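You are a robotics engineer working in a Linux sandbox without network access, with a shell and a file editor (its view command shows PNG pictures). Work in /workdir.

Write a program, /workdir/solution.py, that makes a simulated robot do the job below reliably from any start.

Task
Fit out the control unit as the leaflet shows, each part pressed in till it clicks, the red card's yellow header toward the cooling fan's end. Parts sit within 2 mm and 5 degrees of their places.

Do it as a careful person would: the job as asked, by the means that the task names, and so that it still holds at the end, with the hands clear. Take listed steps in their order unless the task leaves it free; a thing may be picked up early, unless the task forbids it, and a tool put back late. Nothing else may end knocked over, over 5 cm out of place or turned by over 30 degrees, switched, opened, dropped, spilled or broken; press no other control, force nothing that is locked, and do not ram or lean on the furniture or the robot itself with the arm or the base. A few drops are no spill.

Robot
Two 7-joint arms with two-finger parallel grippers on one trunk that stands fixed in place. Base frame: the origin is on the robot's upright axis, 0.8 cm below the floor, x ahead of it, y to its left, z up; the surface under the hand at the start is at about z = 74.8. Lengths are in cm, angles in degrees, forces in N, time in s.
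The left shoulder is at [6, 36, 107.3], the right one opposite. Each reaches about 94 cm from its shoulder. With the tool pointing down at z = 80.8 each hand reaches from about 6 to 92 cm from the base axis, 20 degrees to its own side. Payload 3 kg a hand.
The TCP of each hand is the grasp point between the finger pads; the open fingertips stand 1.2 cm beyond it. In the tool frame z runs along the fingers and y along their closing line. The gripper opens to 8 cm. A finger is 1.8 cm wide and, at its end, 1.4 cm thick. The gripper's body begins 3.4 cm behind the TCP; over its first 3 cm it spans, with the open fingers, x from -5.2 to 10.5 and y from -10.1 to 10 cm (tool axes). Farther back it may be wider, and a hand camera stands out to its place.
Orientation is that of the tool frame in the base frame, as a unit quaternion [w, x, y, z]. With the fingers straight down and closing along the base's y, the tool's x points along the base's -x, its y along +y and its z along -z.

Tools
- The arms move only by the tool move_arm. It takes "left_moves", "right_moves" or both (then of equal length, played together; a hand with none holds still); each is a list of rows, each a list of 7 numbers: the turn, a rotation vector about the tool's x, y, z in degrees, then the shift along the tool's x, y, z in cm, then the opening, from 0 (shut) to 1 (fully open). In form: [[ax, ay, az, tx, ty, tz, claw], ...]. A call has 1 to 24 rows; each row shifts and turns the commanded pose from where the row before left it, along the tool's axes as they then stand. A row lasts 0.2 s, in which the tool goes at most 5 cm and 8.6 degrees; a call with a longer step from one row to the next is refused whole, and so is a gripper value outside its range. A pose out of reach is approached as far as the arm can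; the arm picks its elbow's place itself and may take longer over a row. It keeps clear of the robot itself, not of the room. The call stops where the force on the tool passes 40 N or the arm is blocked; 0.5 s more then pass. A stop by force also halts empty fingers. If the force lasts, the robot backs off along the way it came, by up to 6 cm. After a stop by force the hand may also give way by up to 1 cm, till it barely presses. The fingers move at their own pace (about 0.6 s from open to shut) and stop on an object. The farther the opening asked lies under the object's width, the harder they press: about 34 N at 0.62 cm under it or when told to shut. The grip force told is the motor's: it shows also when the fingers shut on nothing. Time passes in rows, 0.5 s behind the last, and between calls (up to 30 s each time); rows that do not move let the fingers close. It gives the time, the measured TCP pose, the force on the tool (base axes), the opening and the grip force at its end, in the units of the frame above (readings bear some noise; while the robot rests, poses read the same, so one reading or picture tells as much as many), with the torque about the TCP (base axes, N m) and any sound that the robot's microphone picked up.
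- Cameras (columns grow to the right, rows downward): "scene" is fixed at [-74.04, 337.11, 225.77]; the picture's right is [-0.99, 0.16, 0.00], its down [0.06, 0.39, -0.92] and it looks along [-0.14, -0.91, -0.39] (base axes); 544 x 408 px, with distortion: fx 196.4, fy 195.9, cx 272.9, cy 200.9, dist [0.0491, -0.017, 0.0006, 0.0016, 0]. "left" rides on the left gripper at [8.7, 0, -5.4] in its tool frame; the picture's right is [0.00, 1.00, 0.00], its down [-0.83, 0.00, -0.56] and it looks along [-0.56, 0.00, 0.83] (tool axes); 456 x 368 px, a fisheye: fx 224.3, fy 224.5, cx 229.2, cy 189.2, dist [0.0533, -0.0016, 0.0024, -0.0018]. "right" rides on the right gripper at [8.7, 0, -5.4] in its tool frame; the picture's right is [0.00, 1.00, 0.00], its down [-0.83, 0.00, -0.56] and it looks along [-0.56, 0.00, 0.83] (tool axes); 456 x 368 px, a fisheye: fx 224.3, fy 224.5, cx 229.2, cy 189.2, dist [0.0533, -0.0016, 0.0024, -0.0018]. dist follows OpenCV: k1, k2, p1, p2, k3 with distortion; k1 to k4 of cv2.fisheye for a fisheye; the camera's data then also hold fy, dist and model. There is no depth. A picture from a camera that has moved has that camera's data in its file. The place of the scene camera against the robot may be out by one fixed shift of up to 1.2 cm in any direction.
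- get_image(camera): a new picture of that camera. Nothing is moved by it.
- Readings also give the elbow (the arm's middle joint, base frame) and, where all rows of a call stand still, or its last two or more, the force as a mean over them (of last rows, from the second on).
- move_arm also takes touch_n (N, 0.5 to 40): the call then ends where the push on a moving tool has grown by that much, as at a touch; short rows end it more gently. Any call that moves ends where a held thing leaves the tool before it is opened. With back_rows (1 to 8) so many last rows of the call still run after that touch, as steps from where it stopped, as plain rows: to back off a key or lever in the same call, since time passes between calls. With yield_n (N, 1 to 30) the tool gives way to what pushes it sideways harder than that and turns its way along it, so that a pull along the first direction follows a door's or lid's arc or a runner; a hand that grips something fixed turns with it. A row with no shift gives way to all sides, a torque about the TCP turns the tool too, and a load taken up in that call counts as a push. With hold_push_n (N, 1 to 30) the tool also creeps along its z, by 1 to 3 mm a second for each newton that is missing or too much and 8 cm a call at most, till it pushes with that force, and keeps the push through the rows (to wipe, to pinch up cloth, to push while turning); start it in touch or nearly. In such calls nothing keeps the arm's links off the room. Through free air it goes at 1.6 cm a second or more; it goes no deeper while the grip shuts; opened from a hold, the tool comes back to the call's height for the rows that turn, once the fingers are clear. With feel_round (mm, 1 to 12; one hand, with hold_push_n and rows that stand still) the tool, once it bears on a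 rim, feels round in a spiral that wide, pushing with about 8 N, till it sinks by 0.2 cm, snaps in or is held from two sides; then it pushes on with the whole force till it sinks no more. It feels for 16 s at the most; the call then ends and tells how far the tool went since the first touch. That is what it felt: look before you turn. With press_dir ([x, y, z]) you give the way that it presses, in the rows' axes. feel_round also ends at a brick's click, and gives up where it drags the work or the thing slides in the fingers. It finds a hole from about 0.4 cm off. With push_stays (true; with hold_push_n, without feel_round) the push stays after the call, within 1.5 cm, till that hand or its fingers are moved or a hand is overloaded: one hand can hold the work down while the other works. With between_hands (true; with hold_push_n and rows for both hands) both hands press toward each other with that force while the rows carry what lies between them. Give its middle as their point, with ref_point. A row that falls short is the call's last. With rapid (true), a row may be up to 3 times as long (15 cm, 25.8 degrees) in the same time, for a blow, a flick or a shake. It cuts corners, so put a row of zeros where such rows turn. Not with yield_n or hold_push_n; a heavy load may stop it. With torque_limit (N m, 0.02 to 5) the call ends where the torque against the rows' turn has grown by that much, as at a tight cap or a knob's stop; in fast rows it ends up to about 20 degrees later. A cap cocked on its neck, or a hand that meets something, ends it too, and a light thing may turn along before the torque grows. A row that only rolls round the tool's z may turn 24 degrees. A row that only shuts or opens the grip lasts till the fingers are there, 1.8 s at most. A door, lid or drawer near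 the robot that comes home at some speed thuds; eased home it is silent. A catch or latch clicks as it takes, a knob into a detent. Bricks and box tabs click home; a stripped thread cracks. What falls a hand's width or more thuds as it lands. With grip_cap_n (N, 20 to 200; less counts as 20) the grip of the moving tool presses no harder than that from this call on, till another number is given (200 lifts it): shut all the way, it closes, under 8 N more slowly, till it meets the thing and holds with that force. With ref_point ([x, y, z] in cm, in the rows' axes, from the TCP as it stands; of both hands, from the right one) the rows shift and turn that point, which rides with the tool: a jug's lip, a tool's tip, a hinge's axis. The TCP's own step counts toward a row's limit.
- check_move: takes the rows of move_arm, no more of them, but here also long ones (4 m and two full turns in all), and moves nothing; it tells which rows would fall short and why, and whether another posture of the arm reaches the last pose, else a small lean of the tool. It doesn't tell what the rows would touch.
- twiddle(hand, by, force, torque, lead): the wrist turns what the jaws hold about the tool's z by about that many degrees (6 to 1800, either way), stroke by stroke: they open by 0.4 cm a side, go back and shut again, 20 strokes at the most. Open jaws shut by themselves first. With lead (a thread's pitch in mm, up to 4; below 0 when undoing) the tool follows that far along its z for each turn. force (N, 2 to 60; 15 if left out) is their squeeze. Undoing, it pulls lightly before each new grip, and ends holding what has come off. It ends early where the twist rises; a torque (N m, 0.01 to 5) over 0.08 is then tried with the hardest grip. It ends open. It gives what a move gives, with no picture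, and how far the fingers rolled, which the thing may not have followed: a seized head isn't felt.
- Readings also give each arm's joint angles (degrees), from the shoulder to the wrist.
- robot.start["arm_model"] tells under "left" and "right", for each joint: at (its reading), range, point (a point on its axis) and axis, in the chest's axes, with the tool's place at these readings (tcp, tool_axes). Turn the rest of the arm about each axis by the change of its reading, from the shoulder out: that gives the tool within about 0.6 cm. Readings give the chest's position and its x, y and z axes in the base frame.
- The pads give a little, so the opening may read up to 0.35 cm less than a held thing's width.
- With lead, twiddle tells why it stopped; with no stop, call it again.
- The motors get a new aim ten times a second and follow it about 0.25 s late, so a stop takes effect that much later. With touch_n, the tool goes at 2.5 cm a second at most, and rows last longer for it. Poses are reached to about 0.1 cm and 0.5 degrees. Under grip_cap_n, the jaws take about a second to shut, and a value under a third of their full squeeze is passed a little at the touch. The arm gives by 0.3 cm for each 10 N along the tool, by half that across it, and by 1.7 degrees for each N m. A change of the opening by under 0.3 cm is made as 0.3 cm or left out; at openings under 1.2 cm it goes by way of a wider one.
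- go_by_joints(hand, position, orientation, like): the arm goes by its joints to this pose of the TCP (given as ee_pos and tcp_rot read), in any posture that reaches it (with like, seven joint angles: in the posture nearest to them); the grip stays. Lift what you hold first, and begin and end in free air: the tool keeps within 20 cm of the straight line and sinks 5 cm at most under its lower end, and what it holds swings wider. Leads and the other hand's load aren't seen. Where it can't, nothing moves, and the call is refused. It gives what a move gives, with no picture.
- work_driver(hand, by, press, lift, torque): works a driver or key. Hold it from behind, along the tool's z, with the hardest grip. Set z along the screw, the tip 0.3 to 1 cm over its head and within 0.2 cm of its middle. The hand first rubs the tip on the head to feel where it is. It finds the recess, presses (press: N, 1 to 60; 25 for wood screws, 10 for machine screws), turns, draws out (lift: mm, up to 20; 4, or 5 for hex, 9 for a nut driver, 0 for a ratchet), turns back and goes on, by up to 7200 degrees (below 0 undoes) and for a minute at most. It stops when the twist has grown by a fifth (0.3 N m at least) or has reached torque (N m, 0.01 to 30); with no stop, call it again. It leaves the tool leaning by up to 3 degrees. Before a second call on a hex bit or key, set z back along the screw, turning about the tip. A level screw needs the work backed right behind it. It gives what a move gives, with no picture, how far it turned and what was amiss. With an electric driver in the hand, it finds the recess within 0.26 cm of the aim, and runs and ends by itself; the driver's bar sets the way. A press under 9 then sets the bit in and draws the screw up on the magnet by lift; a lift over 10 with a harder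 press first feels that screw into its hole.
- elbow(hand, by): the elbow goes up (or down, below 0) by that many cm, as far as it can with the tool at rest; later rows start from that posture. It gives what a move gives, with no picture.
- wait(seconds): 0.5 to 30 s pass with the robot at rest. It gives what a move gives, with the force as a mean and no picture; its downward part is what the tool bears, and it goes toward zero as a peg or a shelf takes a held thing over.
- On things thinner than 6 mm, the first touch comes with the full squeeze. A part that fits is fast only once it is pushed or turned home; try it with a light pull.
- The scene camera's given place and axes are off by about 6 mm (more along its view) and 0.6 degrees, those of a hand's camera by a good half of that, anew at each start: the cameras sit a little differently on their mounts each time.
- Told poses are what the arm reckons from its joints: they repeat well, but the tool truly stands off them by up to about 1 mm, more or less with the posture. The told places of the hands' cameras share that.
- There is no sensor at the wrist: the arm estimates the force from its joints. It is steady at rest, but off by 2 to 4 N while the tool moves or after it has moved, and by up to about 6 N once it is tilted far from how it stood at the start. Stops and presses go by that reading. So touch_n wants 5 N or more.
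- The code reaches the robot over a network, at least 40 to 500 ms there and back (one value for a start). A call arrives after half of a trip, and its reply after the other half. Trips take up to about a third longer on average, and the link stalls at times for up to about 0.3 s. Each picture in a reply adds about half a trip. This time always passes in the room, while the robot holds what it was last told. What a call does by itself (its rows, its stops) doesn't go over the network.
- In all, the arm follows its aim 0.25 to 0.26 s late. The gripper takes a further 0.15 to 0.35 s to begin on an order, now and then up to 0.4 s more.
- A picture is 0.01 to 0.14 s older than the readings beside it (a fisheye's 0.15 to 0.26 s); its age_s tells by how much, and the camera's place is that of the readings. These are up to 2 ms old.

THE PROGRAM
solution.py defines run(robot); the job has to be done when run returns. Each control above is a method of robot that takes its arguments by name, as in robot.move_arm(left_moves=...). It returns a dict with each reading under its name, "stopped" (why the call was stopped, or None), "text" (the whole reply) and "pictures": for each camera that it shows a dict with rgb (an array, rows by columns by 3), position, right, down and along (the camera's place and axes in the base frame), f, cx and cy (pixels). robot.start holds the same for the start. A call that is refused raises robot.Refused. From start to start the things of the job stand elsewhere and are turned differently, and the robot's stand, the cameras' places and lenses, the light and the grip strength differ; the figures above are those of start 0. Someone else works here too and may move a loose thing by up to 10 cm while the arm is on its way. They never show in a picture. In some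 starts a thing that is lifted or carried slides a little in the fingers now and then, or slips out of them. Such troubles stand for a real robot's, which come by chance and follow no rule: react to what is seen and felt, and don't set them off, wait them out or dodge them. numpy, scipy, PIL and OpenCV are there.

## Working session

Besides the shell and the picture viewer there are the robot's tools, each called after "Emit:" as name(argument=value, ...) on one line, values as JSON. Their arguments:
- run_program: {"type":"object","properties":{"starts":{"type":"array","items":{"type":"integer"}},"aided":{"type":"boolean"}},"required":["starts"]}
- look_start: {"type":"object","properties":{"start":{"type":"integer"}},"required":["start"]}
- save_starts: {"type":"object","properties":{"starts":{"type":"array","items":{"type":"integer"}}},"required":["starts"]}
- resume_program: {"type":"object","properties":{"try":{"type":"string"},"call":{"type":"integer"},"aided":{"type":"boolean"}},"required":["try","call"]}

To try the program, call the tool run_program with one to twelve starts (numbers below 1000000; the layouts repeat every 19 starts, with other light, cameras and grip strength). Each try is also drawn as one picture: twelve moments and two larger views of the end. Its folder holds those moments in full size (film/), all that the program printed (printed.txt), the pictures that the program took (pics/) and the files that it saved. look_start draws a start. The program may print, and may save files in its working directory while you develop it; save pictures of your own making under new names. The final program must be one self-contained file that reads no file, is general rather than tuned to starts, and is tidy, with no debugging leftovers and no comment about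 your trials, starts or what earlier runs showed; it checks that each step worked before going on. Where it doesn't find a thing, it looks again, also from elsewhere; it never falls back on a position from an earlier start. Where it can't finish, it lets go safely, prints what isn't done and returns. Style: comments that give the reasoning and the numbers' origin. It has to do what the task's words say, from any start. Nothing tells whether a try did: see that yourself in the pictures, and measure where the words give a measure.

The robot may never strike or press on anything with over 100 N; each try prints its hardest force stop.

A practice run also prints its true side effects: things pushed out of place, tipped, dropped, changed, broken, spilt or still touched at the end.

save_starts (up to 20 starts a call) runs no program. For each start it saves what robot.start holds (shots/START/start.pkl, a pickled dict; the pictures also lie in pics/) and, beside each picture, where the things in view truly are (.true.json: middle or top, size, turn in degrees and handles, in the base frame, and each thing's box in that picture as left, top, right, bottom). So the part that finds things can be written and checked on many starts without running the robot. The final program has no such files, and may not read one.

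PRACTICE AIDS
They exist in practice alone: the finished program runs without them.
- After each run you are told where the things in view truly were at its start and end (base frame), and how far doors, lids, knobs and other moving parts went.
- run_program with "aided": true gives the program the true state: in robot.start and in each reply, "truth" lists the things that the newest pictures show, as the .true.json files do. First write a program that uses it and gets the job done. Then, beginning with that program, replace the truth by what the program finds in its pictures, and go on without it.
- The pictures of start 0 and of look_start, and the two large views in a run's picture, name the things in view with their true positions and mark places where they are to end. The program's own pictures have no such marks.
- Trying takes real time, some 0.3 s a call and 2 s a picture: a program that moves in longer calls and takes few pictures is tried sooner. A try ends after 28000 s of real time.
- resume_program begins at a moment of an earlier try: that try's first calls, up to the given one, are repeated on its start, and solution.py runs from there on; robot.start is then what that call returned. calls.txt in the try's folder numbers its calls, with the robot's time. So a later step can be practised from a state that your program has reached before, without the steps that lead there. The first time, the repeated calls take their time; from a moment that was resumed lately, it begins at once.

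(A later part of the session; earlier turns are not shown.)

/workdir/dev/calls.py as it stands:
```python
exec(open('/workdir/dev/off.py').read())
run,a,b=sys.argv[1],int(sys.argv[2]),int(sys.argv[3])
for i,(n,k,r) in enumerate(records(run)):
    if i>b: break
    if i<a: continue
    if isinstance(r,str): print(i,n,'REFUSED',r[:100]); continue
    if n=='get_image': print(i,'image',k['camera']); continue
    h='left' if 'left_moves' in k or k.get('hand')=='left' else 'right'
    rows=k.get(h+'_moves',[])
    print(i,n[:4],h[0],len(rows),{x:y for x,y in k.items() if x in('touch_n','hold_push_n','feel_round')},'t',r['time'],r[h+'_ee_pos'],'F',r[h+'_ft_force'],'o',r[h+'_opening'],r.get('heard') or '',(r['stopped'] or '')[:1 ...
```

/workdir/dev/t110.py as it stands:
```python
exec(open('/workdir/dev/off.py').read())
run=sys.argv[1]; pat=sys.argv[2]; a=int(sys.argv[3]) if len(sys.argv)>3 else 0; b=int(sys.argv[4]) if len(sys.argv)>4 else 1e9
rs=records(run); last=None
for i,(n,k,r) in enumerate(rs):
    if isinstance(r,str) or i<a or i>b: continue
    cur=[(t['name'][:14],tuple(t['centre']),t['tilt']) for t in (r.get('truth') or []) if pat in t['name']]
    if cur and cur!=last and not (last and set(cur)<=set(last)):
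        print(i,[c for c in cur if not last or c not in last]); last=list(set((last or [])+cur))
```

```bash
cd /workdir && cat src/10_geometry.py src/20_kit.py
```

```text
"""Fit out the control unit as its leaflet shows.

The hand cameras find the board and are calibrated on it. Then each part, in
the leaflet's order, is looked at from close by, picked up, turned upright by
passing it from hand to hand (the hand is too bulky to tip by 90 degrees next
to the bench), lined up with its socket by sight and pressed in till it clicks.

Lengths are in cm, angles in degrees, forces in N; poses are 4 x 4 matrices.
"""
import itertools
from copy import copy
from dataclasses import dataclass, replace
from functools import cached_property, partial

import cv2
import numpy as np
from scipy.ndimage import gaussian_filter, gaussian_filter1d, map_coordinates
from scipy.optimize import least_squares
from scipy.sparse.csgraph import dijkstra
from scipy.spatial.transform import Rotation


class Trouble(Exception):
    """A step did not work out; the caller may look again and repeat it."""


class Slip(Trouble):
    """A part fell out of the fingers at this point."""

    def __init__(self, kind, point):
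        super().__init__(f"the {kind.name} slipped out of the fingers")
        self.kind, self.point = kind, point


# ------------------------------------------------------------------ geometry

RANDOM = np.random.default_rng(0)
X, Y, Z = np.eye(3)
CORNERS = np.array(list(itertools.product((-1.0, 1.0), repeat=3)))


def unit(v):
    v = np.asarray(v, float)
    return v / (np.linalg.norm(v, axis=-1, keepdims=True) + 1e-12)


def shift(*offset):
    T = np.eye(4)
    T[:3, 3] = np.ravel(offset)
    return T


def turn(rotation_vector):
    T = np.eye(4)
    T[:3, :3] = Rotation.from_rotvec(rotation_vector, degrees=True).as_matrix()
    return T


def turn_between(a, b):
    """The least turn that takes one direction to another."""
    return turn(Rotation.align_vectors([b], [a])[0].as_rotvec(degrees=True))


def frame(x, z, origin=(0, 0, 0)):
    """The pose with this z axis whose x axis lies as near to x as it can."""
    T = shift(origin)
    T[:3, 2] = unit(z)
    T[:3, 1] = unit(np.cross(z, x))
    T[:3, 0] = np.cross(T[:3, 1], T[:3, 2])
    return T


def nudge(step):
    """The pose for a shift (first three numbers) and a rotation vector."""
    return shift(step[:3]) @ turn(step[3:])


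def raised(T, by):
    return shift(0, 0, by) @ T


def inverse(T):
    return np.linalg.inv(T)


def place(T, points):
    return np.asarray(points, float) @ T[:3, :3].T + T[:3, 3]


def difference(A, B):
    """Shift and rotation vector that lead from pose A to pose B, in A's axes."""
    D = inverse(A) @ B
    return np.r_[D[:3, 3], Rotation.from_matrix(D[:3, :3]).as_rotvec(degrees=True)]


def distance(A, B):
    """How far apart two poses are, in cm and in degrees."""
    return np.linalg.norm(difference(A, B).reshape(2, 3), axis=1)


class Boxes:
    """A set of oriented boxes: poses (..., n, 4, 4) and half sizes (n, 3)."""

    def __init__(self, poses=(), halves=()):
        self.halves = np.asarray(halves, float).reshape(-1, 3)
        self.poses = np.asarray(poses, float) if len(self.halves) else np.zeros((0, 4, 4))

    @classmethod
    def spanning(cls, ranges):
        """Boxes from rows of (x0, x1, y0, y1, z0, z1)."""
        r = np.asarray(ranges, float).reshape(-1, 3, 2)
        return cls([shift(c) for c in r.mean(2)], abs(r[..., 1] - r[..., 0]) / 2)

    def __getitem__(self, which):
        return Boxes(self.poses[which], self.halves[which])

    def __add__(self, other):
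        return Boxes(np.concatenate([self.poses, other.poses], -3), np.vstack([self.halves, other.halves]))

    def at(self, T):
        """The boxes carried to a pose, or to each of a stack of poses."""
        return Boxes(np.asarray(T)[..., None, :, :] @ self.poses, self.halves)

    def grown(self, by):
        return Boxes(self.poses, self.halves + np.asarray(by, float).reshape(-1, 1))

    def lowest(self):
        return (self.poses[..., 2, 3] - (abs(self.poses[..., 2, :3]) * self.halves).sum(-1)).min(-1)

    def contain(self, points):
        local = (np.reshape(points, (-1, 3)) - self.poses[:, None, :3, 3]) @ self.poses[:, :3, :3]
        return (abs(local) < self.halves[:, None]).all(2).any(0).reshape(points.shape[:-1])

    def hide(self, eye, points):
        """Which of the points lie behind or in a box, as seen from the eye."""
        R, centres = self.poses[:, :3, :3], self.poses[:, :3, 3]
        start = np.einsum("bi,bij->bj", eye - centres, R)[:, None]
        way = (points - eye) @ R
        way[abs(way) < 1e-9] = 1e-9
        a, b = (-self.halves[:, None] - start) / way, (self.halves[:, None] - start) / way
        enter, leave = np.minimum(a, b).max(2), np.maximum(a, b).min(2)
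        return ((enter < leave) & (enter < 1) & (leave > 0)).any(0)

    def gap(self, other, enough=3.0):
        """The least distance to the other boxes for each pose of the stack (negative: overlap).

        The separating axis test gives a lower bound, which errs on the safe side.
        """
        A = self.poses.reshape(-1, len(self.halves), 4, 4)
        out = np.full(len(A), float(enough))
        # Pairs that are far apart even with a ball round our box need no closer test.
        local = np.einsum("nabi,bij->nabj", A[:, :, None, :3, 3] - other.poses[:, :3, 3], other.poses[:, :3, :3])
        apart = np.linalg.norm(np.maximum(abs(local) - other.halves, 0), axis=-1)
        n, a, b = np.nonzero(apart - np.linalg.norm(self.halves, axis=1)[:, None] < enough)
        R = other.poses[b, :3, :3].transpose(0, 2, 1) @ A[n, a, :3, :3]
        t, M, hb, ha = local[n, a, b], abs(R), other.halves[b], self.halves[a]
        faces_b = abs(t) - hb - np.einsum("nij,nj->ni", M, ha)
        faces_a = abs(np.einsum("ni,nij->nj", t, R)) - ha - np.einsum("ni,nij->nj", hb, M)
        i, k = [1, 2, 0], [2, 0, 1]
        edges = (abs(t[:, k, None] * R[:, i] - t[:, i, None] * R[:, k])
                 - hb[:, i, None] * M[:, k] - hb[:, k, None] * M[:, i]
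                 - ha[:, None, i] * M[:, :, k] - ha[:, None, k] * M[:, :, i])
        sine = np.sqrt(np.maximum(1 - R * R, 1e-12))
        edges = np.where(sine > 0.05, edges / sine, -np.inf).reshape(-1, 9)
        np.minimum.at(out, n, np.hstack([faces_a, faces_b, edges]).max(1))
        return out.reshape(self.poses.shape[:-3])


# ------------------------------------------------------------------- the kit
# The figures are the kit's proportions, measured in close hand camera pictures
# and given for a chassis 30 cm long. The whole kit shares one scale, which is
# measured on the board at each run.
# Board frame: origin in the middle of the circuit board's top, x toward the
# fan's end, y toward the relays. Part frame: origin in the middle of the body,
# axes as the board's when the part is fitted.

BOARD_HEIGHT = 1.6  # the circuit board's top over the bench
# Colours that the pictures do not tell apart for certain.
FAMILY = {"orange": "warm", "red": "warm", "yellow": "warm", "brass": "warm", "socket": "black", "header": "green", "pale": "white"}


@dataclass(frozen=True)
class Solid:
    """An upright block or cylinder of one colour."""
    colour: str
    middle: tuple
    size: tuple
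    radius: float = 0.0  # of its upright edges; half its width makes a cylinder
    bevel: float = 0.0   # the radius of all its edges

    @property
    def family(self):
        return FAMILY.get(self.colour, self.colour)

    def shrunk(self, by):
        return replace(self, size=np.maximum(np.array(self.size) - 2 * by, 0), radius=max(self.radius - by, 0))

    def vertices(self, scale):
        half = np.array(self.size) / 2
        if not self.radius:
            return scale * (CORNERS * half + self.middle)
        ring = np.array([(np.cos(a), np.sin(a), z) for a in np.arange(0.5, 20) * np.pi / 10 for z in (-1, 1)])
        return scale * (np.sign(ring) * half + self.radius * (ring - np.sign(ring)) + self.middle)


def boxes_of(solids, scale):
    return Boxes([shift(scale * np.array(s.middle)) for s in solids], [scale / 2 * np.array(s.size) for s in solids])


@dataclass(frozen=True)
class Kind:
    name: str
    colour: str
    size: tuple
    turns: int = 2       # in so many ways round its z axis does it fit
    extras: tuple = ()   # further solids on the body
    hold: float = 1.15   # how far the fingertips may reach down from its top and still clear the socket
    ways: int = 0        # wire entries of a terminal block
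    edges: tuple = (0.0, 0.12)  # the body's radius and bevel

    @property
    def solids(self):
        return (Solid(self.colour, (0, 0, 0), self.size, *self.edges),) + self.extras

    @property
    def outlined(self):
        """The solids whose outlines stand out from what lies behind them."""
        return (PLATE,) if self is CARD else self.solids


RELAY, FUSE = (2.1, 2.8, 3.6), (1.2, 2.6, 2.6)
ORANGE_RELAY = Kind("orange relay", "orange", RELAY)
BLUE_RELAY = Kind("blue relay", "blue", RELAY)
ENCODER = Kind("encoder module", "white", (1.5, 4.2, 4.0), edges=(0, 0.07))
FAN = Kind("cooling fan", "black", (4.0, 4.0, 1.6), 4, (Solid("pale", (0, 0, 0.8), (1.25, 1.25, 0.02), 0.625),), 0.7, edges=(0.3, 0.02))
YELLOW_FUSE = Kind("yellow fuse", "yellow", FUSE)
RED_FUSE = Kind("red fuse", "red", FUSE)
BLUE_FUSE = Kind("blue fuse", "blue", FUSE)
PILLAR = Kind("board pillar", "white", (1.2, 1.2, 2.4), 12, (Solid("white", (0, 0, 1.53), (0.45, 0.45, 0.66), 0.225),), edges=(0.6, 0.06))
# The card's "body" is its shield can, by which it is held.
PLATE = Solid("red", (0, 0, -0.73), (11.0, 5.2, 0.26))
CARD = Kind("logic card", "white", (2.8, 2.8, 1.2), 1, (PLATE, Solid("yellow", (3.0, 0, -0.15), (0.9, 4.0, 0.9))), 0.95)
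BLOCKS = {n: Kind(f"{n}-way terminal block", "green", (0.762 * n + 0.2, 1.5, 2.4), ways=n) for n in (2, 3, 4, 5)}
KINDS = (ORANGE_RELAY, BLUE_RELAY, ENCODER, FAN, YELLOW_FUSE, RED_FUSE, BLUE_FUSE, PILLAR, CARD, *BLOCKS.values())


@dataclass(frozen=True)
class Seat:
    kind: Kind
    x: float
    y: float
    floor: float  # height of the body's underside when the part is home
    entry: float  # how much higher it stands when it bears on the rim, stud or pins


STUDS = tuple(Solid("brass", (x, y, 0.35), (0.5, 0.5, 0.7)) for y in (1.5, -1.9) for x in (1, 10))
# Steps 2 to 8 of the leaflet (step 1 is the bare board). The print beside each
# socket agrees: 24 V is orange, 220 V blue; 20 A is yellow, 10 A red, 15 A blue.
STEPS = (
    (Seat(ORANGE_RELAY, -12, 6.2, 0.2, 0.8), Seat(BLUE_RELAY, -7.5, 6.2, 0.2, 0.8), Seat(ORANGE_RELAY, -3, 6.2, 0.2, 0.8)),
    (Seat(ENCODER, 2, 6.2, 0.2, 0.8),),
    (Seat(FAN, 10, 6.0, 2.0, 0.5),),
    (Seat(YELLOW_FUSE, -12.5, 0, 0.2, 0.8), Seat(RED_FUSE, -9, 0, 0.2, 0.8), Seat(BLUE_FUSE, -5.5, 0, 0.2, 0.8)),
    tuple(Seat(PILLAR, *stud.middle[:2], 0.0, 0.7) for stud in STUDS),
    (Seat(CARD, 5.5, -0.2, 2.66, 0.7),),
    tuple(Seat(BLOCKS[n], x, -6.8, 0.2, 0.8) for n, x in ((3, -11), (5, -4), (2, 3), (4, 10))),
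)
SEATS = sum(STEPS, ())


def socket_of(seat):
    """A socket is its part's outline plus a wall and some play on each side; the fan's is the heat sink."""
    wall, height = (0.37, 2.43) if seat.kind is FAN else (0.375, 0.99) if seat.kind.ways else (0.325, 0.93)
    size = (seat.kind.size[0] + 2 * wall, seat.kind.size[1] + 2 * wall, height)
    return Solid("header" if seat.kind.ways else "socket", (seat.x, seat.y, height / 2), size)


SOCKETS = tuple(socket_of(seat) for seat in SEATS if seat.kind not in (PILLAR, CARD))
CAPACITORS = tuple(Solid(colour, (5.5, y, 0.6), (0.9, 0.9, 1.2), 0.45) for y in (4.6, 7.2) for colour in ("white", "black"))
CHASSIS = Solid("circuit board", (0, 0, -BOARD_HEIGHT / 2), (30, 19, BOARD_HEIGHT))
CHASSIS_RIM = tuple(Solid("white", (side * x, side * y, -BOARD_HEIGHT / 2), (*size, BOARD_HEIGHT))
                    for side in (-1, 1) for x, y, size in ((14.75, 0, (0.5, 19)), (0, 9.25, (30, 0.5))))
CIRCUIT_BOARD = Solid("circuit board", (0, 0, -0.04), (29, 18, 0))
# What shows clearly of the board: the black sockets whole, of the green ones the bright rim, and its own edge.
LANDMARKS = (CIRCUIT_BOARD, *(s if s.colour == "socket" else Solid(s.colour, (*s.middle[:2], s.size[2]), (*s.size[:2], 0))
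                              for s in SOCKETS))
# The card's rest, two rails on a strip, may stand anywhere on the bench, also half under the card.
REST = (Solid("white", (0, 0, 0.15), (8.0, 2.3, 0.3)), *(Solid("white", (x, 0, 0.6), (0.8, 5.7, 1.2)) for x in (-2.9, 2.9)))


def seated_pose(seat, scale):
    return shift(scale * np.array([seat.x, seat.y, seat.floor + seat.kind.size[2] / 2]))


def symmetries(kind):
    return [turn(Z * 360 * i / kind.turns) for i in range(kind.turns)]
```

```bash
cd /workdir && grep -B4 "logic card is in" runs/03[034]_*/log.txt | grep -B3 -A1 "press {} 0.5 " | cut -c1-170
```

```text
runs/033_start208/log.txt-[809]    board 0.9 [-0.01  0.01  0.05  0.    0.   -0.05]
runs/033_start208/log.txt-[812]    touch 0.77 0 [ 0.    0.   -0.77 -0.17 -0.28 -0.1 ]
runs/033_start208/log.txt-[813]    press {'feel_round': 4} 0.62 0 [ 0.04 -0.06] [-0.9, 0.4, 1.1]
runs/033_start208/log.txt-[814]    press {} 0.5 1 [ 0.01 -0.06] [-15.2, -3.5, 29.3]
runs/033_start208/log.txt:[817] The logic card is in.
```

```bash
cd /workdir && cat src/40_view.py src/45_edges.py src/50_bench.py
```

```text
# ------------------------------------------------------------------ pictures

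# Weights of red, green and blue for the board's own edges: black sockets and bright green
# ones against the dark green board, and that against its pale chassis.
BOARD_CONTRASTS = {"socket": (2, -4, 0), "header": (0, 3, 0), "circuit board": (-1.5, 0, 0)}
WHITE_WARMTH = 0.3  # against the bench, which is bluish


def told_pose(picture):
    return frame(picture["right"], picture["along"], picture["position"])


class View:
    """A hand camera's picture with its fisheye model."""

    def __init__(self, picture, arm):
        self.arm, self.joints, self.opening = arm, arm.joints, arm.opening
        self.rgb = np.asarray(picture["rgb"], np.float32)
        self.told = told_pose(picture)
        self.pose = self.true_pose(arm.mount, arm.offsets)
        self.tool = self.true_pose(np.zeros(6), arm.offsets) @ inverse(arm.told_mount)
        self.focal = np.array([picture["f"], picture["fy"]])
        self.centre = np.array([picture["cx"], picture["cy"]])
        self.lens = np.r_[1, picture["dist"]][::-1]
        self.held = arm.load.boxes.grown(0.3).at(self.tool @ arm.load.pose) if arm.load else Boxes()
        self.known = {}

    def true_pose(self, mount, offsets):
        return self.arm.kinematics.correction(self.joints, offsets) @ self.told @ nudge(mount)

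    @property
    def eye(self):
        return self.pose[:3, 3]

    def pixels(self, points, pose=None):
        pose = self.pose if pose is None else pose
        q = (points - pose[:3, 3]) @ pose[:3, :3]
        r = np.hypot(q[..., 0], q[..., 1]) + 1e-9
        angle = np.arctan2(r, q[..., 2])
        return q[..., :2] * (angle * np.polyval(self.lens, angle ** 2) / r)[..., None] * self.focal + self.centre

    def on_level(self, pixels, height):
        """The points at this height that the pixels show."""
        m = (pixels - self.centre) / self.focal
        r = np.linalg.norm(m, axis=-1, keepdims=True) + 1e-9
        angle = r
        for _ in range(6):
            angle = r / np.polyval(self.lens, angle ** 2)
        rays = np.concatenate([m / r * np.sin(angle), np.cos(angle)], -1) @ self.pose[:3, :3].T
        return self.eye + rays * (height - self.eye[2]) / np.minimum(rays[..., 2:], -0.02)

    def framed(self, pixels, margin=5):
        """Which pixels lie in the picture and in the lens's circle, whose radius is about 1.1 focal lengths."""
        inside = (pixels >= margin) & (pixels < np.array(self.rgb.shape[1::-1]) - margin)
        return inside.all(-1) & (np.linalg.norm(pixels - self.centre, axis=-1) < 1.08 * self.focal[0] - margin)

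    def sees(self, points, blockers=Boxes()):
        """Which points are in the picture and not behind the hand, its load or the blockers."""
        front = hand_boxes(self.opening)[:8].grown(0.12).at(self.tool)  # the rest of the hand lies behind the camera
        return self.framed(self.pixels(points)) & ~(front + self.held + blockers).hide(self.eye, points)

    def looks_down_on(self, point):
        return unit(self.eye - point)[2] > 0.62  # 52 degrees off the vertical

    def sample(self, image, pixels):
        grid = pixels.astype(np.float32).reshape(len(pixels), -1, 2)
        values = cv2.remap(image, grid[..., 0], grid[..., 1], cv2.INTER_LINEAR, borderMode=cv2.BORDER_REPLICATE)
        return values.reshape(pixels.shape[:-1] + image.shape[2:])

    @cached_property
    def tints(self):
        """Brightness, warmth (red over blue) and greenness, relative to the bench near by.

        The bench is the one large thing of even colour, so this takes out the camera's cast and the light.
        """
        def split(relative):
            light = relative.mean(2)
            red, green, blue = np.moveaxis(relative / (light[..., None] + 0.08), 2, 0)
            return light, red - blue, green - (red + blue) / 2

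        smooth = cv2.GaussianBlur(self.rgb, (0, 0), 0.7)
        small = cv2.resize(smooth, None, fx=0.25, fy=0.25, interpolation=cv2.INTER_AREA)
        light, warmth, greenness = split(small / self.arm.palette)
        weight = ((abs(warmth) < 0.11) & (abs(greenness) < 0.06) & (light > 0.6) & (light < 1.6)).astype(np.float32)
        bench = ((cv2.GaussianBlur(small * weight[..., None], (0, 0), 4) + 0.01 * self.arm.palette)
                 / (cv2.GaussianBlur(weight, (0, 0), 4)[..., None] + 0.01))
        light, warmth, greenness = split(smooth / cv2.resize(bench, self.rgb.shape[1::-1]))
        overexposed = np.clip((smooth[..., 0] - 235) / 12, 0, 1)  # which robs white of its warmth
        return light, warmth + overexposed * np.maximum(WHITE_WARMTH - warmth, 0), greenness

    def likeness(self, colour):
        """A picture that is higher by about 1 on things of this colour than on what lies round them."""
        if colour not in self.known:
            self.known[colour] = self.work_out(colour).astype(np.float32)
        return self.known[colour]

    def work_out(self, colour):
        if colour in BOARD_CONTRASTS:
            return self.rgb / self.arm.palette @ BOARD_CONTRASTS[colour]
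        if colour in ("pale", "dark"):
            return np.log(self.rgb.mean(2) + 15) * (1 if colour == "pale" else -1)
        light, warmth, greenness = self.tints
        if colour == "bench":
            return 1 - np.maximum(np.hypot(warmth / 0.25, greenness / 0.16), abs(np.log(light + 0.01)) / 1.3)
        if colour == "white":
            cream = np.clip(warmth, -0.1, WHITE_WARMTH) - np.maximum(warmth - 1.5 * WHITE_WARMTH, 0)
            shade = 0.6 * np.clip(light - 1, 0, 0.4) + 2 * np.minimum(light - 0.55, 0)
            return np.maximum(3.2 * cream + shade - 2 * np.maximum(abs(greenness) - 0.05, 0), -0.3)
        if colour == "black":
            return np.clip((0.77 - light) / 0.4 - 5 * np.maximum(np.hypot(warmth - 0.13, 2 * greenness) - 0.25, 0), 0, 1.1)
        greenness = greenness - 0.42 * np.maximum(warmth - 0.3, 0)  # yellow has some, too
        if colour == "bright green":  # a terminal block's lit face has 1.5 to 2 times the circuit board's excess, glare or none
            excess = np.sqrt(np.maximum(greenness, 0)) * (light + 0.08)
            return (excess / np.median(np.r_[excess[greenness > 0.12], [0.27] * 2000]) - 1) / 0.7
        if colour == "green":
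            return np.clip(greenness / 0.42, -0.3, 1.1)
        return np.clip(warmth / (-0.5 if colour == "blue" else 1.1), -0.2, 1.1)


# -------------------------------------------------- fitting outlines to edges

@dataclass
class Edges:
    """Points of a model's outline (its frame, scale 1), and the picture's edges found for them."""
    view: View
    points: np.ndarray
    pixels: np.ndarray
    normals: np.ndarray
    sought: int

    def misses(self, pose, scale, camera=None):
        return ((self.view.pixels(place(pose, scale * self.points), camera) - self.pixels) * self.normals).sum(1)


def outline(view, solid, pose, scale):
    """Points about 3 pixels apart on a solid's outline as the camera sees it, with steps outward and along it."""
    eye = place(inverse(pose), view.eye) / scale
    vertices = solid.shrunk(solid.bevel).vertices(1.0)
    rays = (vertices - eye) @ frame(Z + 0.3 * X, solid.middle - eye)[:3, :3]
    ring = vertices[cv2.convexHull(np.float32(rays[:, :2] / np.maximum(rays[:, 2:], 0.1)), returnPoints=False)[:, 0]]
    spacing = 3 * np.linalg.norm(rays, axis=1).mean() / view.focal[0]
    points, steps = [], []
    for a, b in zip(ring, np.roll(ring, -1, 0)):
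        length = np.linalg.norm(b - a)
        count = int(np.clip(length / spacing, 1, 30))
        keep_off = min(0.08 / (length + 1e-6), 0.5)  # blur rounds the corners
        outward = unit(np.cross(b - a, a - eye))
        along = keep_off + (1 - 2 * keep_off) * (np.arange(count)[:, None] + 0.5) / count
        points.append(a + (b - a) * along + solid.bevel * outward)
        steps.append(np.tile([0.02 * outward, 0.02 * unit(b - a)], (count, 1, 1)))
    return np.vstack(points), *np.vstack(steps).transpose(1, 0, 2)


def visible_outlines(view, solids, pose, scale, blockers):
    """For each solid: its colour, its outline's visible points, their pixels and the outward normals there."""
    own = boxes_of(solids, scale).at(pose)
    for i, solid in enumerate(solids):
        points, outward, along = outline(view, solid, pose, scale)
        world = place(pose, scale * np.array([points, points + along, points - outward]))
        # The model's other solids hide a point if they are well in front of it, or behind it in the same colour.
        others, rays = np.arange(len(solids)) != i, unit(world[0] - view.eye)
        alike = others & [s.colour == solid.colour for s in solids]
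        seen = (view.sees(world[0], blockers) & ~own[others].hide(view.eye, world[0] - 0.3 * rays)
                & ~own[alike].grown(-0.05).hide(view.eye, world[0] + 2 * rays))
        seen &= rays[:, 2] < -0.25  # flatter rays pass over the bench, and the room is full of other edges
        if seen.any():
            pixels, along, inside = view.pixels(world[:, seen])
            normals = unit(along - pixels)[:, ::-1] * (1, -1)
            yield solid.colour, points[seen], pixels, normals * np.sign(((pixels - inside) * normals).sum(1))[:, None]


def find_edges(view, solids, pose, scale, reach, blockers):
    """Look across the outline, so many pixels to each side, for where the solid's colour ends."""
    offsets = np.arange(-reach - 2, reach + 2.1, 0.5)
    found, sought = [(np.zeros((0, 3)), np.zeros((0, 2)), np.zeros((0, 2)))], 0
    for colour, points, pixels, normals in visible_outlines(view, solids, pose, scale, blockers):
        across = pixels[:, None] + offsets[:, None] * normals[:, None]
        beside = normals[:, None, ::-1] * (1, -1)
        likeness = view.likeness(colour)
        if colour == "green":  # against the circuit board only its brightness tells
            likeness = 0.4 * likeness + 0.6 * view.likeness("bright green")
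        profile, colours = (np.mean([view.sample(image, across + k * beside) for k in (-1, 0, 1)], 0) for image in (likeness, view.rgb))
        fall = -2 * gaussian_filter1d(profile, 1.3, axis=1, order=1)  # per pixel
        left, middle, right = fall[:, :-2], fall[:, 1:-1], fall[:, 2:]
        peaks = middle * (middle >= left) * (middle > right) * (abs(offsets[1:-1]) <= reach)
        rows, best = np.arange(len(points)), (peaks * np.exp(-0.5 * (offsets[1:-1] / (1.2 * reach)) ** 2)).argmax(1)
        offset = offsets[1 + best]
        # A part's likeness is not linear in the colours, which shifts its edges; the colours tell just where they lie.
        change = gaussian_filter1d(profile[..., None] if colour in BOARD_CONTRASTS else colours, 1.0, axis=1, order=1)
        for _ in range(3):
            near = np.exp(-0.5 * ((offsets - offset[:, None]) / 1.3) ** 2)
            step = np.einsum("nm,nmc->nc", near, change)
            weights = near * np.maximum(np.einsum("nmc,nc->nm", change, step), 0) ** 2 + 1e-9 * near
            offset = weights @ offsets / weights.sum(1)
        strong = peaks[rows, best] > 0.05  # a full step, blurred over 3 pixels, gives 0.3
        found.append((points[strong], (pixels + offset[:, None] * normals)[strong], normals[strong]))
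        sought += len(points)
    return Edges(view, *map(np.vstack, zip(*found)), sought)


def agreement(edges, pose, scale):
    """The share of the visible outline that has an edge within a pixel."""
    return sum((abs(e.misses(pose, scale)) < 1).sum() for e in edges) / max(sum(e.sought for e in edges), 20)


def softened(misses, width):
    """Misses that count less and less beyond this width (Cauchy's loss), as they are likely to be other edges."""
    return np.sign(misses) * width * np.sqrt(np.log1p((misses / width) ** 2))


def fit_pose(views, solids, scale, pose, leeway, reaches, blockers=Boxes()):
    """Move a model till its outline lies on the pictures' edges; gives the pose and the agreement.

    The leeway holds directions of shift and turn in the model's frame, each as long as it is uncertain.
    """
    start, x = pose, np.zeros(len(leeway))
    for reach in reaches:
        edges = [find_edges(view, solids, pose, scale, reach, blockers) for view in views]

        def misses(x):
            off = np.concatenate([e.misses(start @ nudge(x @ leeway), scale) for e in edges])
            # The 15 or so points along an edge are off together, by about 0.3 pixels.
            return np.r_[softened(off, reach / 3), 0.3 * np.sqrt(15) * x]

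        x = least_squares(misses, x, max_nfev=12).x
        pose = start @ nudge(x @ leeway)
    return pose, agreement(edges, pose, scale)


def nearest_views(views, point):
    """All but the three pictures from farthest away, which show a thing at this point too small and aslant."""
    return sorted(views, key=lambda view: np.linalg.norm(view.eye - point))[:-3]


def calibrate(views, pose, scale, reaches):
    """Fit the board's pose and scale, the cameras' mounts and the joints' offsets to pictures of the board.

    Gives the pose, the scale and the worst picture's agreement, which is low if the board was moved meanwhile.
    """
    arms = list(dict.fromkeys(view.arm for view in views))
    # From the data sheet: so far is a mount off, and so far the joints, if the tool is off by 1 mm.
    doubt = np.r_[0.25, 0.25, 0.5, 0.4, 0.4, 0.4, [0.07] * 7]
    for reach in reaches:
        edges = [find_edges(view, LANDMARKS, pose, scale, reach, Boxes()) for view in nearest_views(views, pose[:3, 3])]

        def unpack(x):
            return pose @ nudge([*x[:3], 0, 0, x[3]]), x[4], {arm: np.split(own, [6]) for arm, own in zip(arms, np.split(x[5:], 2))}

        def misses(x):
            board, size, flaws = unpack(x)
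            # The doubts go in as many small misses, which the robust loss does not discount.
            return np.concatenate([e.misses(board, size, e.view.true_pose(*flaws[e.view.arm])) for e in edges]
                                  + [x[5:] / np.tile(doubt, 2) / 4] * 40)

        x = np.concatenate([[0, 0, 0, 0, scale], *(np.r_[arm.mount, arm.offsets] for arm in arms)])
        pose, scale, flaws = unpack(least_squares(misses, x, loss="cauchy", f_scale=reach / 3, x_scale="jac", max_nfev=10).x)
        for view in views:
            view.arm.mount, view.arm.offsets = flaws[view.arm]
            view.pose = view.true_pose(*flaws[view.arm])
    return pose, scale, min((agreement([e], pose, scale) for e in edges if e.sought > 50), default=0)


def leeway_along(axes, shifts, turns):
    """A leeway of so many cm along and degrees about the rows of axes; zeros are left out."""
    amounts = np.r_[shifts, turns]
    return (np.diag(amounts) @ np.kron(np.eye(2), axes))[amounts > 0]


# ---------------------------------------------------------- the bench, coarse

BENCH_GUESS = 74.3  # the data sheet's height, good to about a centimetre; the board gives the true one
TALL = 10  # the cartons and spools that stand about are lower than this
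CELL = 0.5
SCALES = np.arange(0.92, 1.1, 0.04)  # sizes differ by some percent
GRID = np.stack(np.meshgrid(np.arange(15, 125, CELL), np.arange(-90, 90, CELL), indexing="ij"), -1)


def lattice(centre, reach, cell):
    """Points so far apart in a block that reaches this far from its centre along each axis."""
    return centre + np.stack(np.meshgrid(*(np.arange(-r, r + cell / 2, cell) for r in reach), indexing="ij"), -1)


WINDOW = lattice(0, (22, 22, 0), CELL)[:, :, 0, :2]  # holds the chassis in any turn


def grid_at(height):
    return np.dstack([GRID, np.full(GRID.shape[:2], height)])


def cells_of(points):
    """The grid's indices for these points."""
    cells = np.clip(np.round((points[..., :2] - GRID[0, 0]) / CELL), 0, np.array(GRID.shape[:2]) - 1)
    return tuple(np.moveaxis(cells.astype(int), -1, 0))


def learn_palette(arm, views):
    """The bench's colour in this camera: it is brighter than the circuit board, and bluer than the floor and the leaflet."""
    points = grid_at(BENCH_GUESS)[60:130:2, 90:270:2].reshape(-1, 3)
    colours = np.vstack([v.sample(v.rgb, v.pixels(points[v.sees(points)])) for v in views if v.arm is arm])
    bright = colours[colours.sum(1) > np.percentile(colours.sum(1), 25)]
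    colour = np.median(bright[np.argsort(bright[:, 0] / (bright[:, 2] + 1))[:len(bright) // 3]], 0)
    for tolerance in (0.15, 0.08, 0.05):
        relative = colours / colour
        even = np.ptp(relative, axis=1) < tolerance * relative.mean(1)
        colour = np.median(colours[even], 0)
    arm.palette = colour.astype(np.float32)


def map_of(views, colour, height):
    """How many pictures show this colour at each grid point, and how many show the point at all."""
    points = grid_at(height).reshape(-1, 3)
    hits, looks = np.zeros((2, len(points)))
    for view in views:
        near = np.flatnonzero(np.linalg.norm(points - view.eye, axis=1) < 62)
        for chunk in np.array_split(near[view.sees(points[near])], 4):
            looks[chunk] += 1
            hits[chunk] += view.sample(view.likeness(colour), view.pixels(points[chunk])) > 0.5
    return hits.reshape(GRID.shape[:2]), looks.reshape(GRID.shape[:2])


def disc(diameter):
    return cv2.getStructuringElement(cv2.MORPH_ELLIPSE, (int(diameter) // 2 * 2 + 1,) * 2)


def patches(mask, least):
    """The cells of each patch of a grid mask that is at least so wide, largest first; small holes don't count."""
    mask = cv2.medianBlur(mask.astype(np.uint8), 5)
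    count, labels = cv2.connectedComponents(cv2.morphologyEx(mask, cv2.MORPH_OPEN, disc(least / CELL)))
    return sorted((GRID[labels == i] for i in range(1, count)), key=len, reverse=True)


def rectangle_round(points, height):
    """The smallest rectangle round the points: its pose, with x along the long side, and its size."""
    centre, size, angle = cv2.minAreaRect(np.float32(points))
    return shift(*centre, height) @ turn(Z * (angle + 90 * (size[1] > size[0]))), sorted(size, reverse=True)


def footprint(solids, margin=0.0):
    """The cells of the window that these solids cover, with weights that add up to one."""
    inside = np.any([(abs(WINDOW - s.middle[:2]) < np.divide(s.size[:2], 2) + margin).all(-1) for s in solids], 0)
    return inside / inside.sum()


def shares_of(views, colours, height):
    """For each colour, a map of the share of the pictures that show it."""
    return [hits / np.maximum(looks, 1) for hits, looks in (map_of(views, colour, height) for colour in colours)]


def best_match(maps, weights, height, scales):
    """The score, pose and scale at which a pattern, with weights for each of the maps, scores the most."""
    maps, pattern, matches = np.float32(np.dstack(maps)), np.float32(np.dstack(weights)), []
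    for yaw, scale in itertools.product(range(0, 360, 3), scales):
        turned = cv2.warpAffine(pattern, cv2.getRotationMatrix2D((len(WINDOW) // 2,) * 2, yaw, scale), pattern.shape[:2])
        _, score, _, corner = cv2.minMaxLoc(cv2.matchTemplate(maps, turned, cv2.TM_CCORR))
        matches.append((score / scale ** 2, corner, yaw, scale))
    score, corner, yaw, scale = max(matches)
    return score, shift(*GRID[corner[::-1]] - WINDOW[0, 0], height) @ turn(Z * yaw), scale


def spot_board(views, height, scales):
    """The board's rough pose and scale: where its black and green sockets show, with bench all round."""
    black, green = (footprint([s for s in SOCKETS if s.family == family]) for family in ("black", "green"))
    weights = 4 * (footprint([CHASSIS], 2) - footprint([CHASSIS], 0.5)), black - footprint([CHASSIS]), (green - black) / 2
    score, pose, scale = best_match(shares_of(views, ("bench", "black", "green"), height), weights, height, scales)
    print("   spot", round(score, 2), scale)  # DEV
    if score < 0.9:  # a flawless match would give 2.2
        raise Trouble("the board is not in sight")
    return pose, scale


def spot_rest(views, free, cards, height):
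    """The boxes of the card's rest: on the free bench, it is whiter than its surroundings, and no bench shows through it."""
    white, bench = shares_of(views, ("white", "bench"), height + 0.5)
    maps = white * ~cards.contain(grid_at(height + 1)), np.maximum(bench, ~free)
    score, pose, scale = best_match(maps, (footprint(REST) - footprint(REST, 2), -footprint(REST)), height, SCALES)
    level = leeway_along(np.eye(3), (0.5, 0.5, 0), (0, 0, 5))
    pose, agreed = fit_pose(nearest_views(views, pose[:3, 3]), REST, scale, pose, level, (3, 2), cards)
    print("   rest", np.round(pose[:2, 3], 1), round(score, 2), round(agreed, 2), scale)  # DEV
    found = score > 0.15 and agreed > 0.3  # a rest that shows whole scores 0.6
    return boxes_of(REST, scale).grown(0.2).at(pose) if found else Boxes()


def leaflet_box(cells, hidden, height):
    """The leaflet's stand, from its patch in the map of where the bench is hidden: it rises from the front edge and leans back."""
    def front_length(pose):
        depth = cells @ pose[:2, 0]
        return (depth < np.percentile(depth, 0.5) + 1.5).sum()

    def end(start, way):
        """The patch's corners are rounded, so follow the map along the foot; 1 cm more is for safety."""
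        steps = start + way * np.arange(0, 6, CELL)
        on = hidden[cells_of(place(facing, [(front + 1.5, step, 0) for step in steps[1:]]))]
        return steps[np.argmin(np.r_[on, False])] + way

    facing = max((turn(Z * angle) for angle in range(-45, 46)), key=front_length)
    depth, across = (cells @ facing[:2, :2]).T
    front = np.percentile(depth, 0.5) - CELL
    across = across[depth < front + 2]
    # It is 30 cm long and leans by 34 degrees; 30 degrees keep on the safe side.
    box = Boxes.spanning([(0, 15, end(across.min(), -1), end(across.max(), 1), -10, 32)])
    return box.at(facing @ shift(front, 0, height) @ turn(Y * 30))
```

```bash
cd /workdir && python3 dev/t110.py 033_start208 "logic card" 790 1200 | cut -c1-120; python3 dev/t110.py 033_start208 "chassis" 790 830| cut -c1-120;  python3 dev/calls.py 033_start208 810 818 | cut -c1-220; for r in 206 207 209; do python3 dev/t110.py 033_start$r "logic card" | tail -1;  python3 dev/t110.py 033_start$r "chassis" | tail -1; done
```

```text
790 [('logic card', (80.6, -41.9, 75.3), 0)]
803 [('logic card', (80.5, -42.0, 75.3), 0)]
804 [('logic card', (80.5, -41.9, 83.2), 0)]
807 [('logic card', (67.6, -17.5, 83.1), 0)]
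808 [('logic card', (67.7, -17.6, 83.1), 0)]
810 [('logic card', (67.8, -17.5, 83.1), 1)]
811 [('logic card', (67.8, -17.5, 80.6), 2)]
812 [('logic card', (67.7, -17.5, 79.8), 2)]
813 [('logic card', (67.7, -17.4, 79.7), 0)]
814 [('logic card', (67.7, -17.5, 79.6), 0)]
1193 [('logic card', (67.6, -17.5, 79.6), 0)]
790 [('control chassi', (68.6, -11.7, 76.7), 0)]
813 [('control chassi', (68.5, -11.7, 76.7), 0)]
810 move r 1 {} t 1852.7 [67.81, -17.61, 83.93] F [-0.4, 0.4, -1.2] o 2.9  
811 move r 5 {'touch_n': 8} t 1854.5 [67.74, -17.63, 81.95] F [0.5, 2.7, -2.4] o 2.9  
812 move r 14 {'touch_n': 6} t 1856.8 [67.75, -17.58, 81.24] F [-0.5, 1.0, 0.7] o 2.9  stopped in row 7 (right hand): the force on the tool changed by as much as was asked; the commanded pose now l
813 move r 4 {'hold_push_n': 15.0, 'feel_round': 4} t 1866.5 [67.69, -17.54, 81.09] F [-0.9, 0.4, 1.1] o 2.9  stopped in row 4 (right hand): it sank and bears again, or is held from two sides; the commanded pose is now t
814 move r 7 {'hold_push_n': 30} t 1868.7 [67.69, -17.57, 80.97] F [-15.2, -3.5, 29.3] o 2.9 snap 
815 move r 1 {} t 1871.0 [67.68, -17.57, 80.97] F [0.9, 1.7, -0.4] o 4.1  
816 move r 2 {} t 1872.2 [67.75, -17.52, 82.16] F [-0.1, 2.1, -1.3] o 4.1  
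817 move r 1 {} t 1873.2 [67.64, -17.54, 83.43] F [0.5, -0.3, -3.3] o 4.1  
818 move r 9 {} t 1876.8 [52.7, -8.21, 84.77] F [-0.7, 0.0, -1.5] o 7.98  
1451 [('logic card', (51.8, -15.2, 78.1), 0)]
591 [('control chassi', (52.3, -9.9, 75.4), 0)]
729 [('logic card', (68.4, 1.4, 79.9), 0)]
170 [('control chassi', (68.2, 7.2, 77.0), 0)]
904 [('logic card', (65.3, 15.7, 80.0), 0)]
0 [('control chassi', (64.1, 9.9, 77.0), 0)]
```

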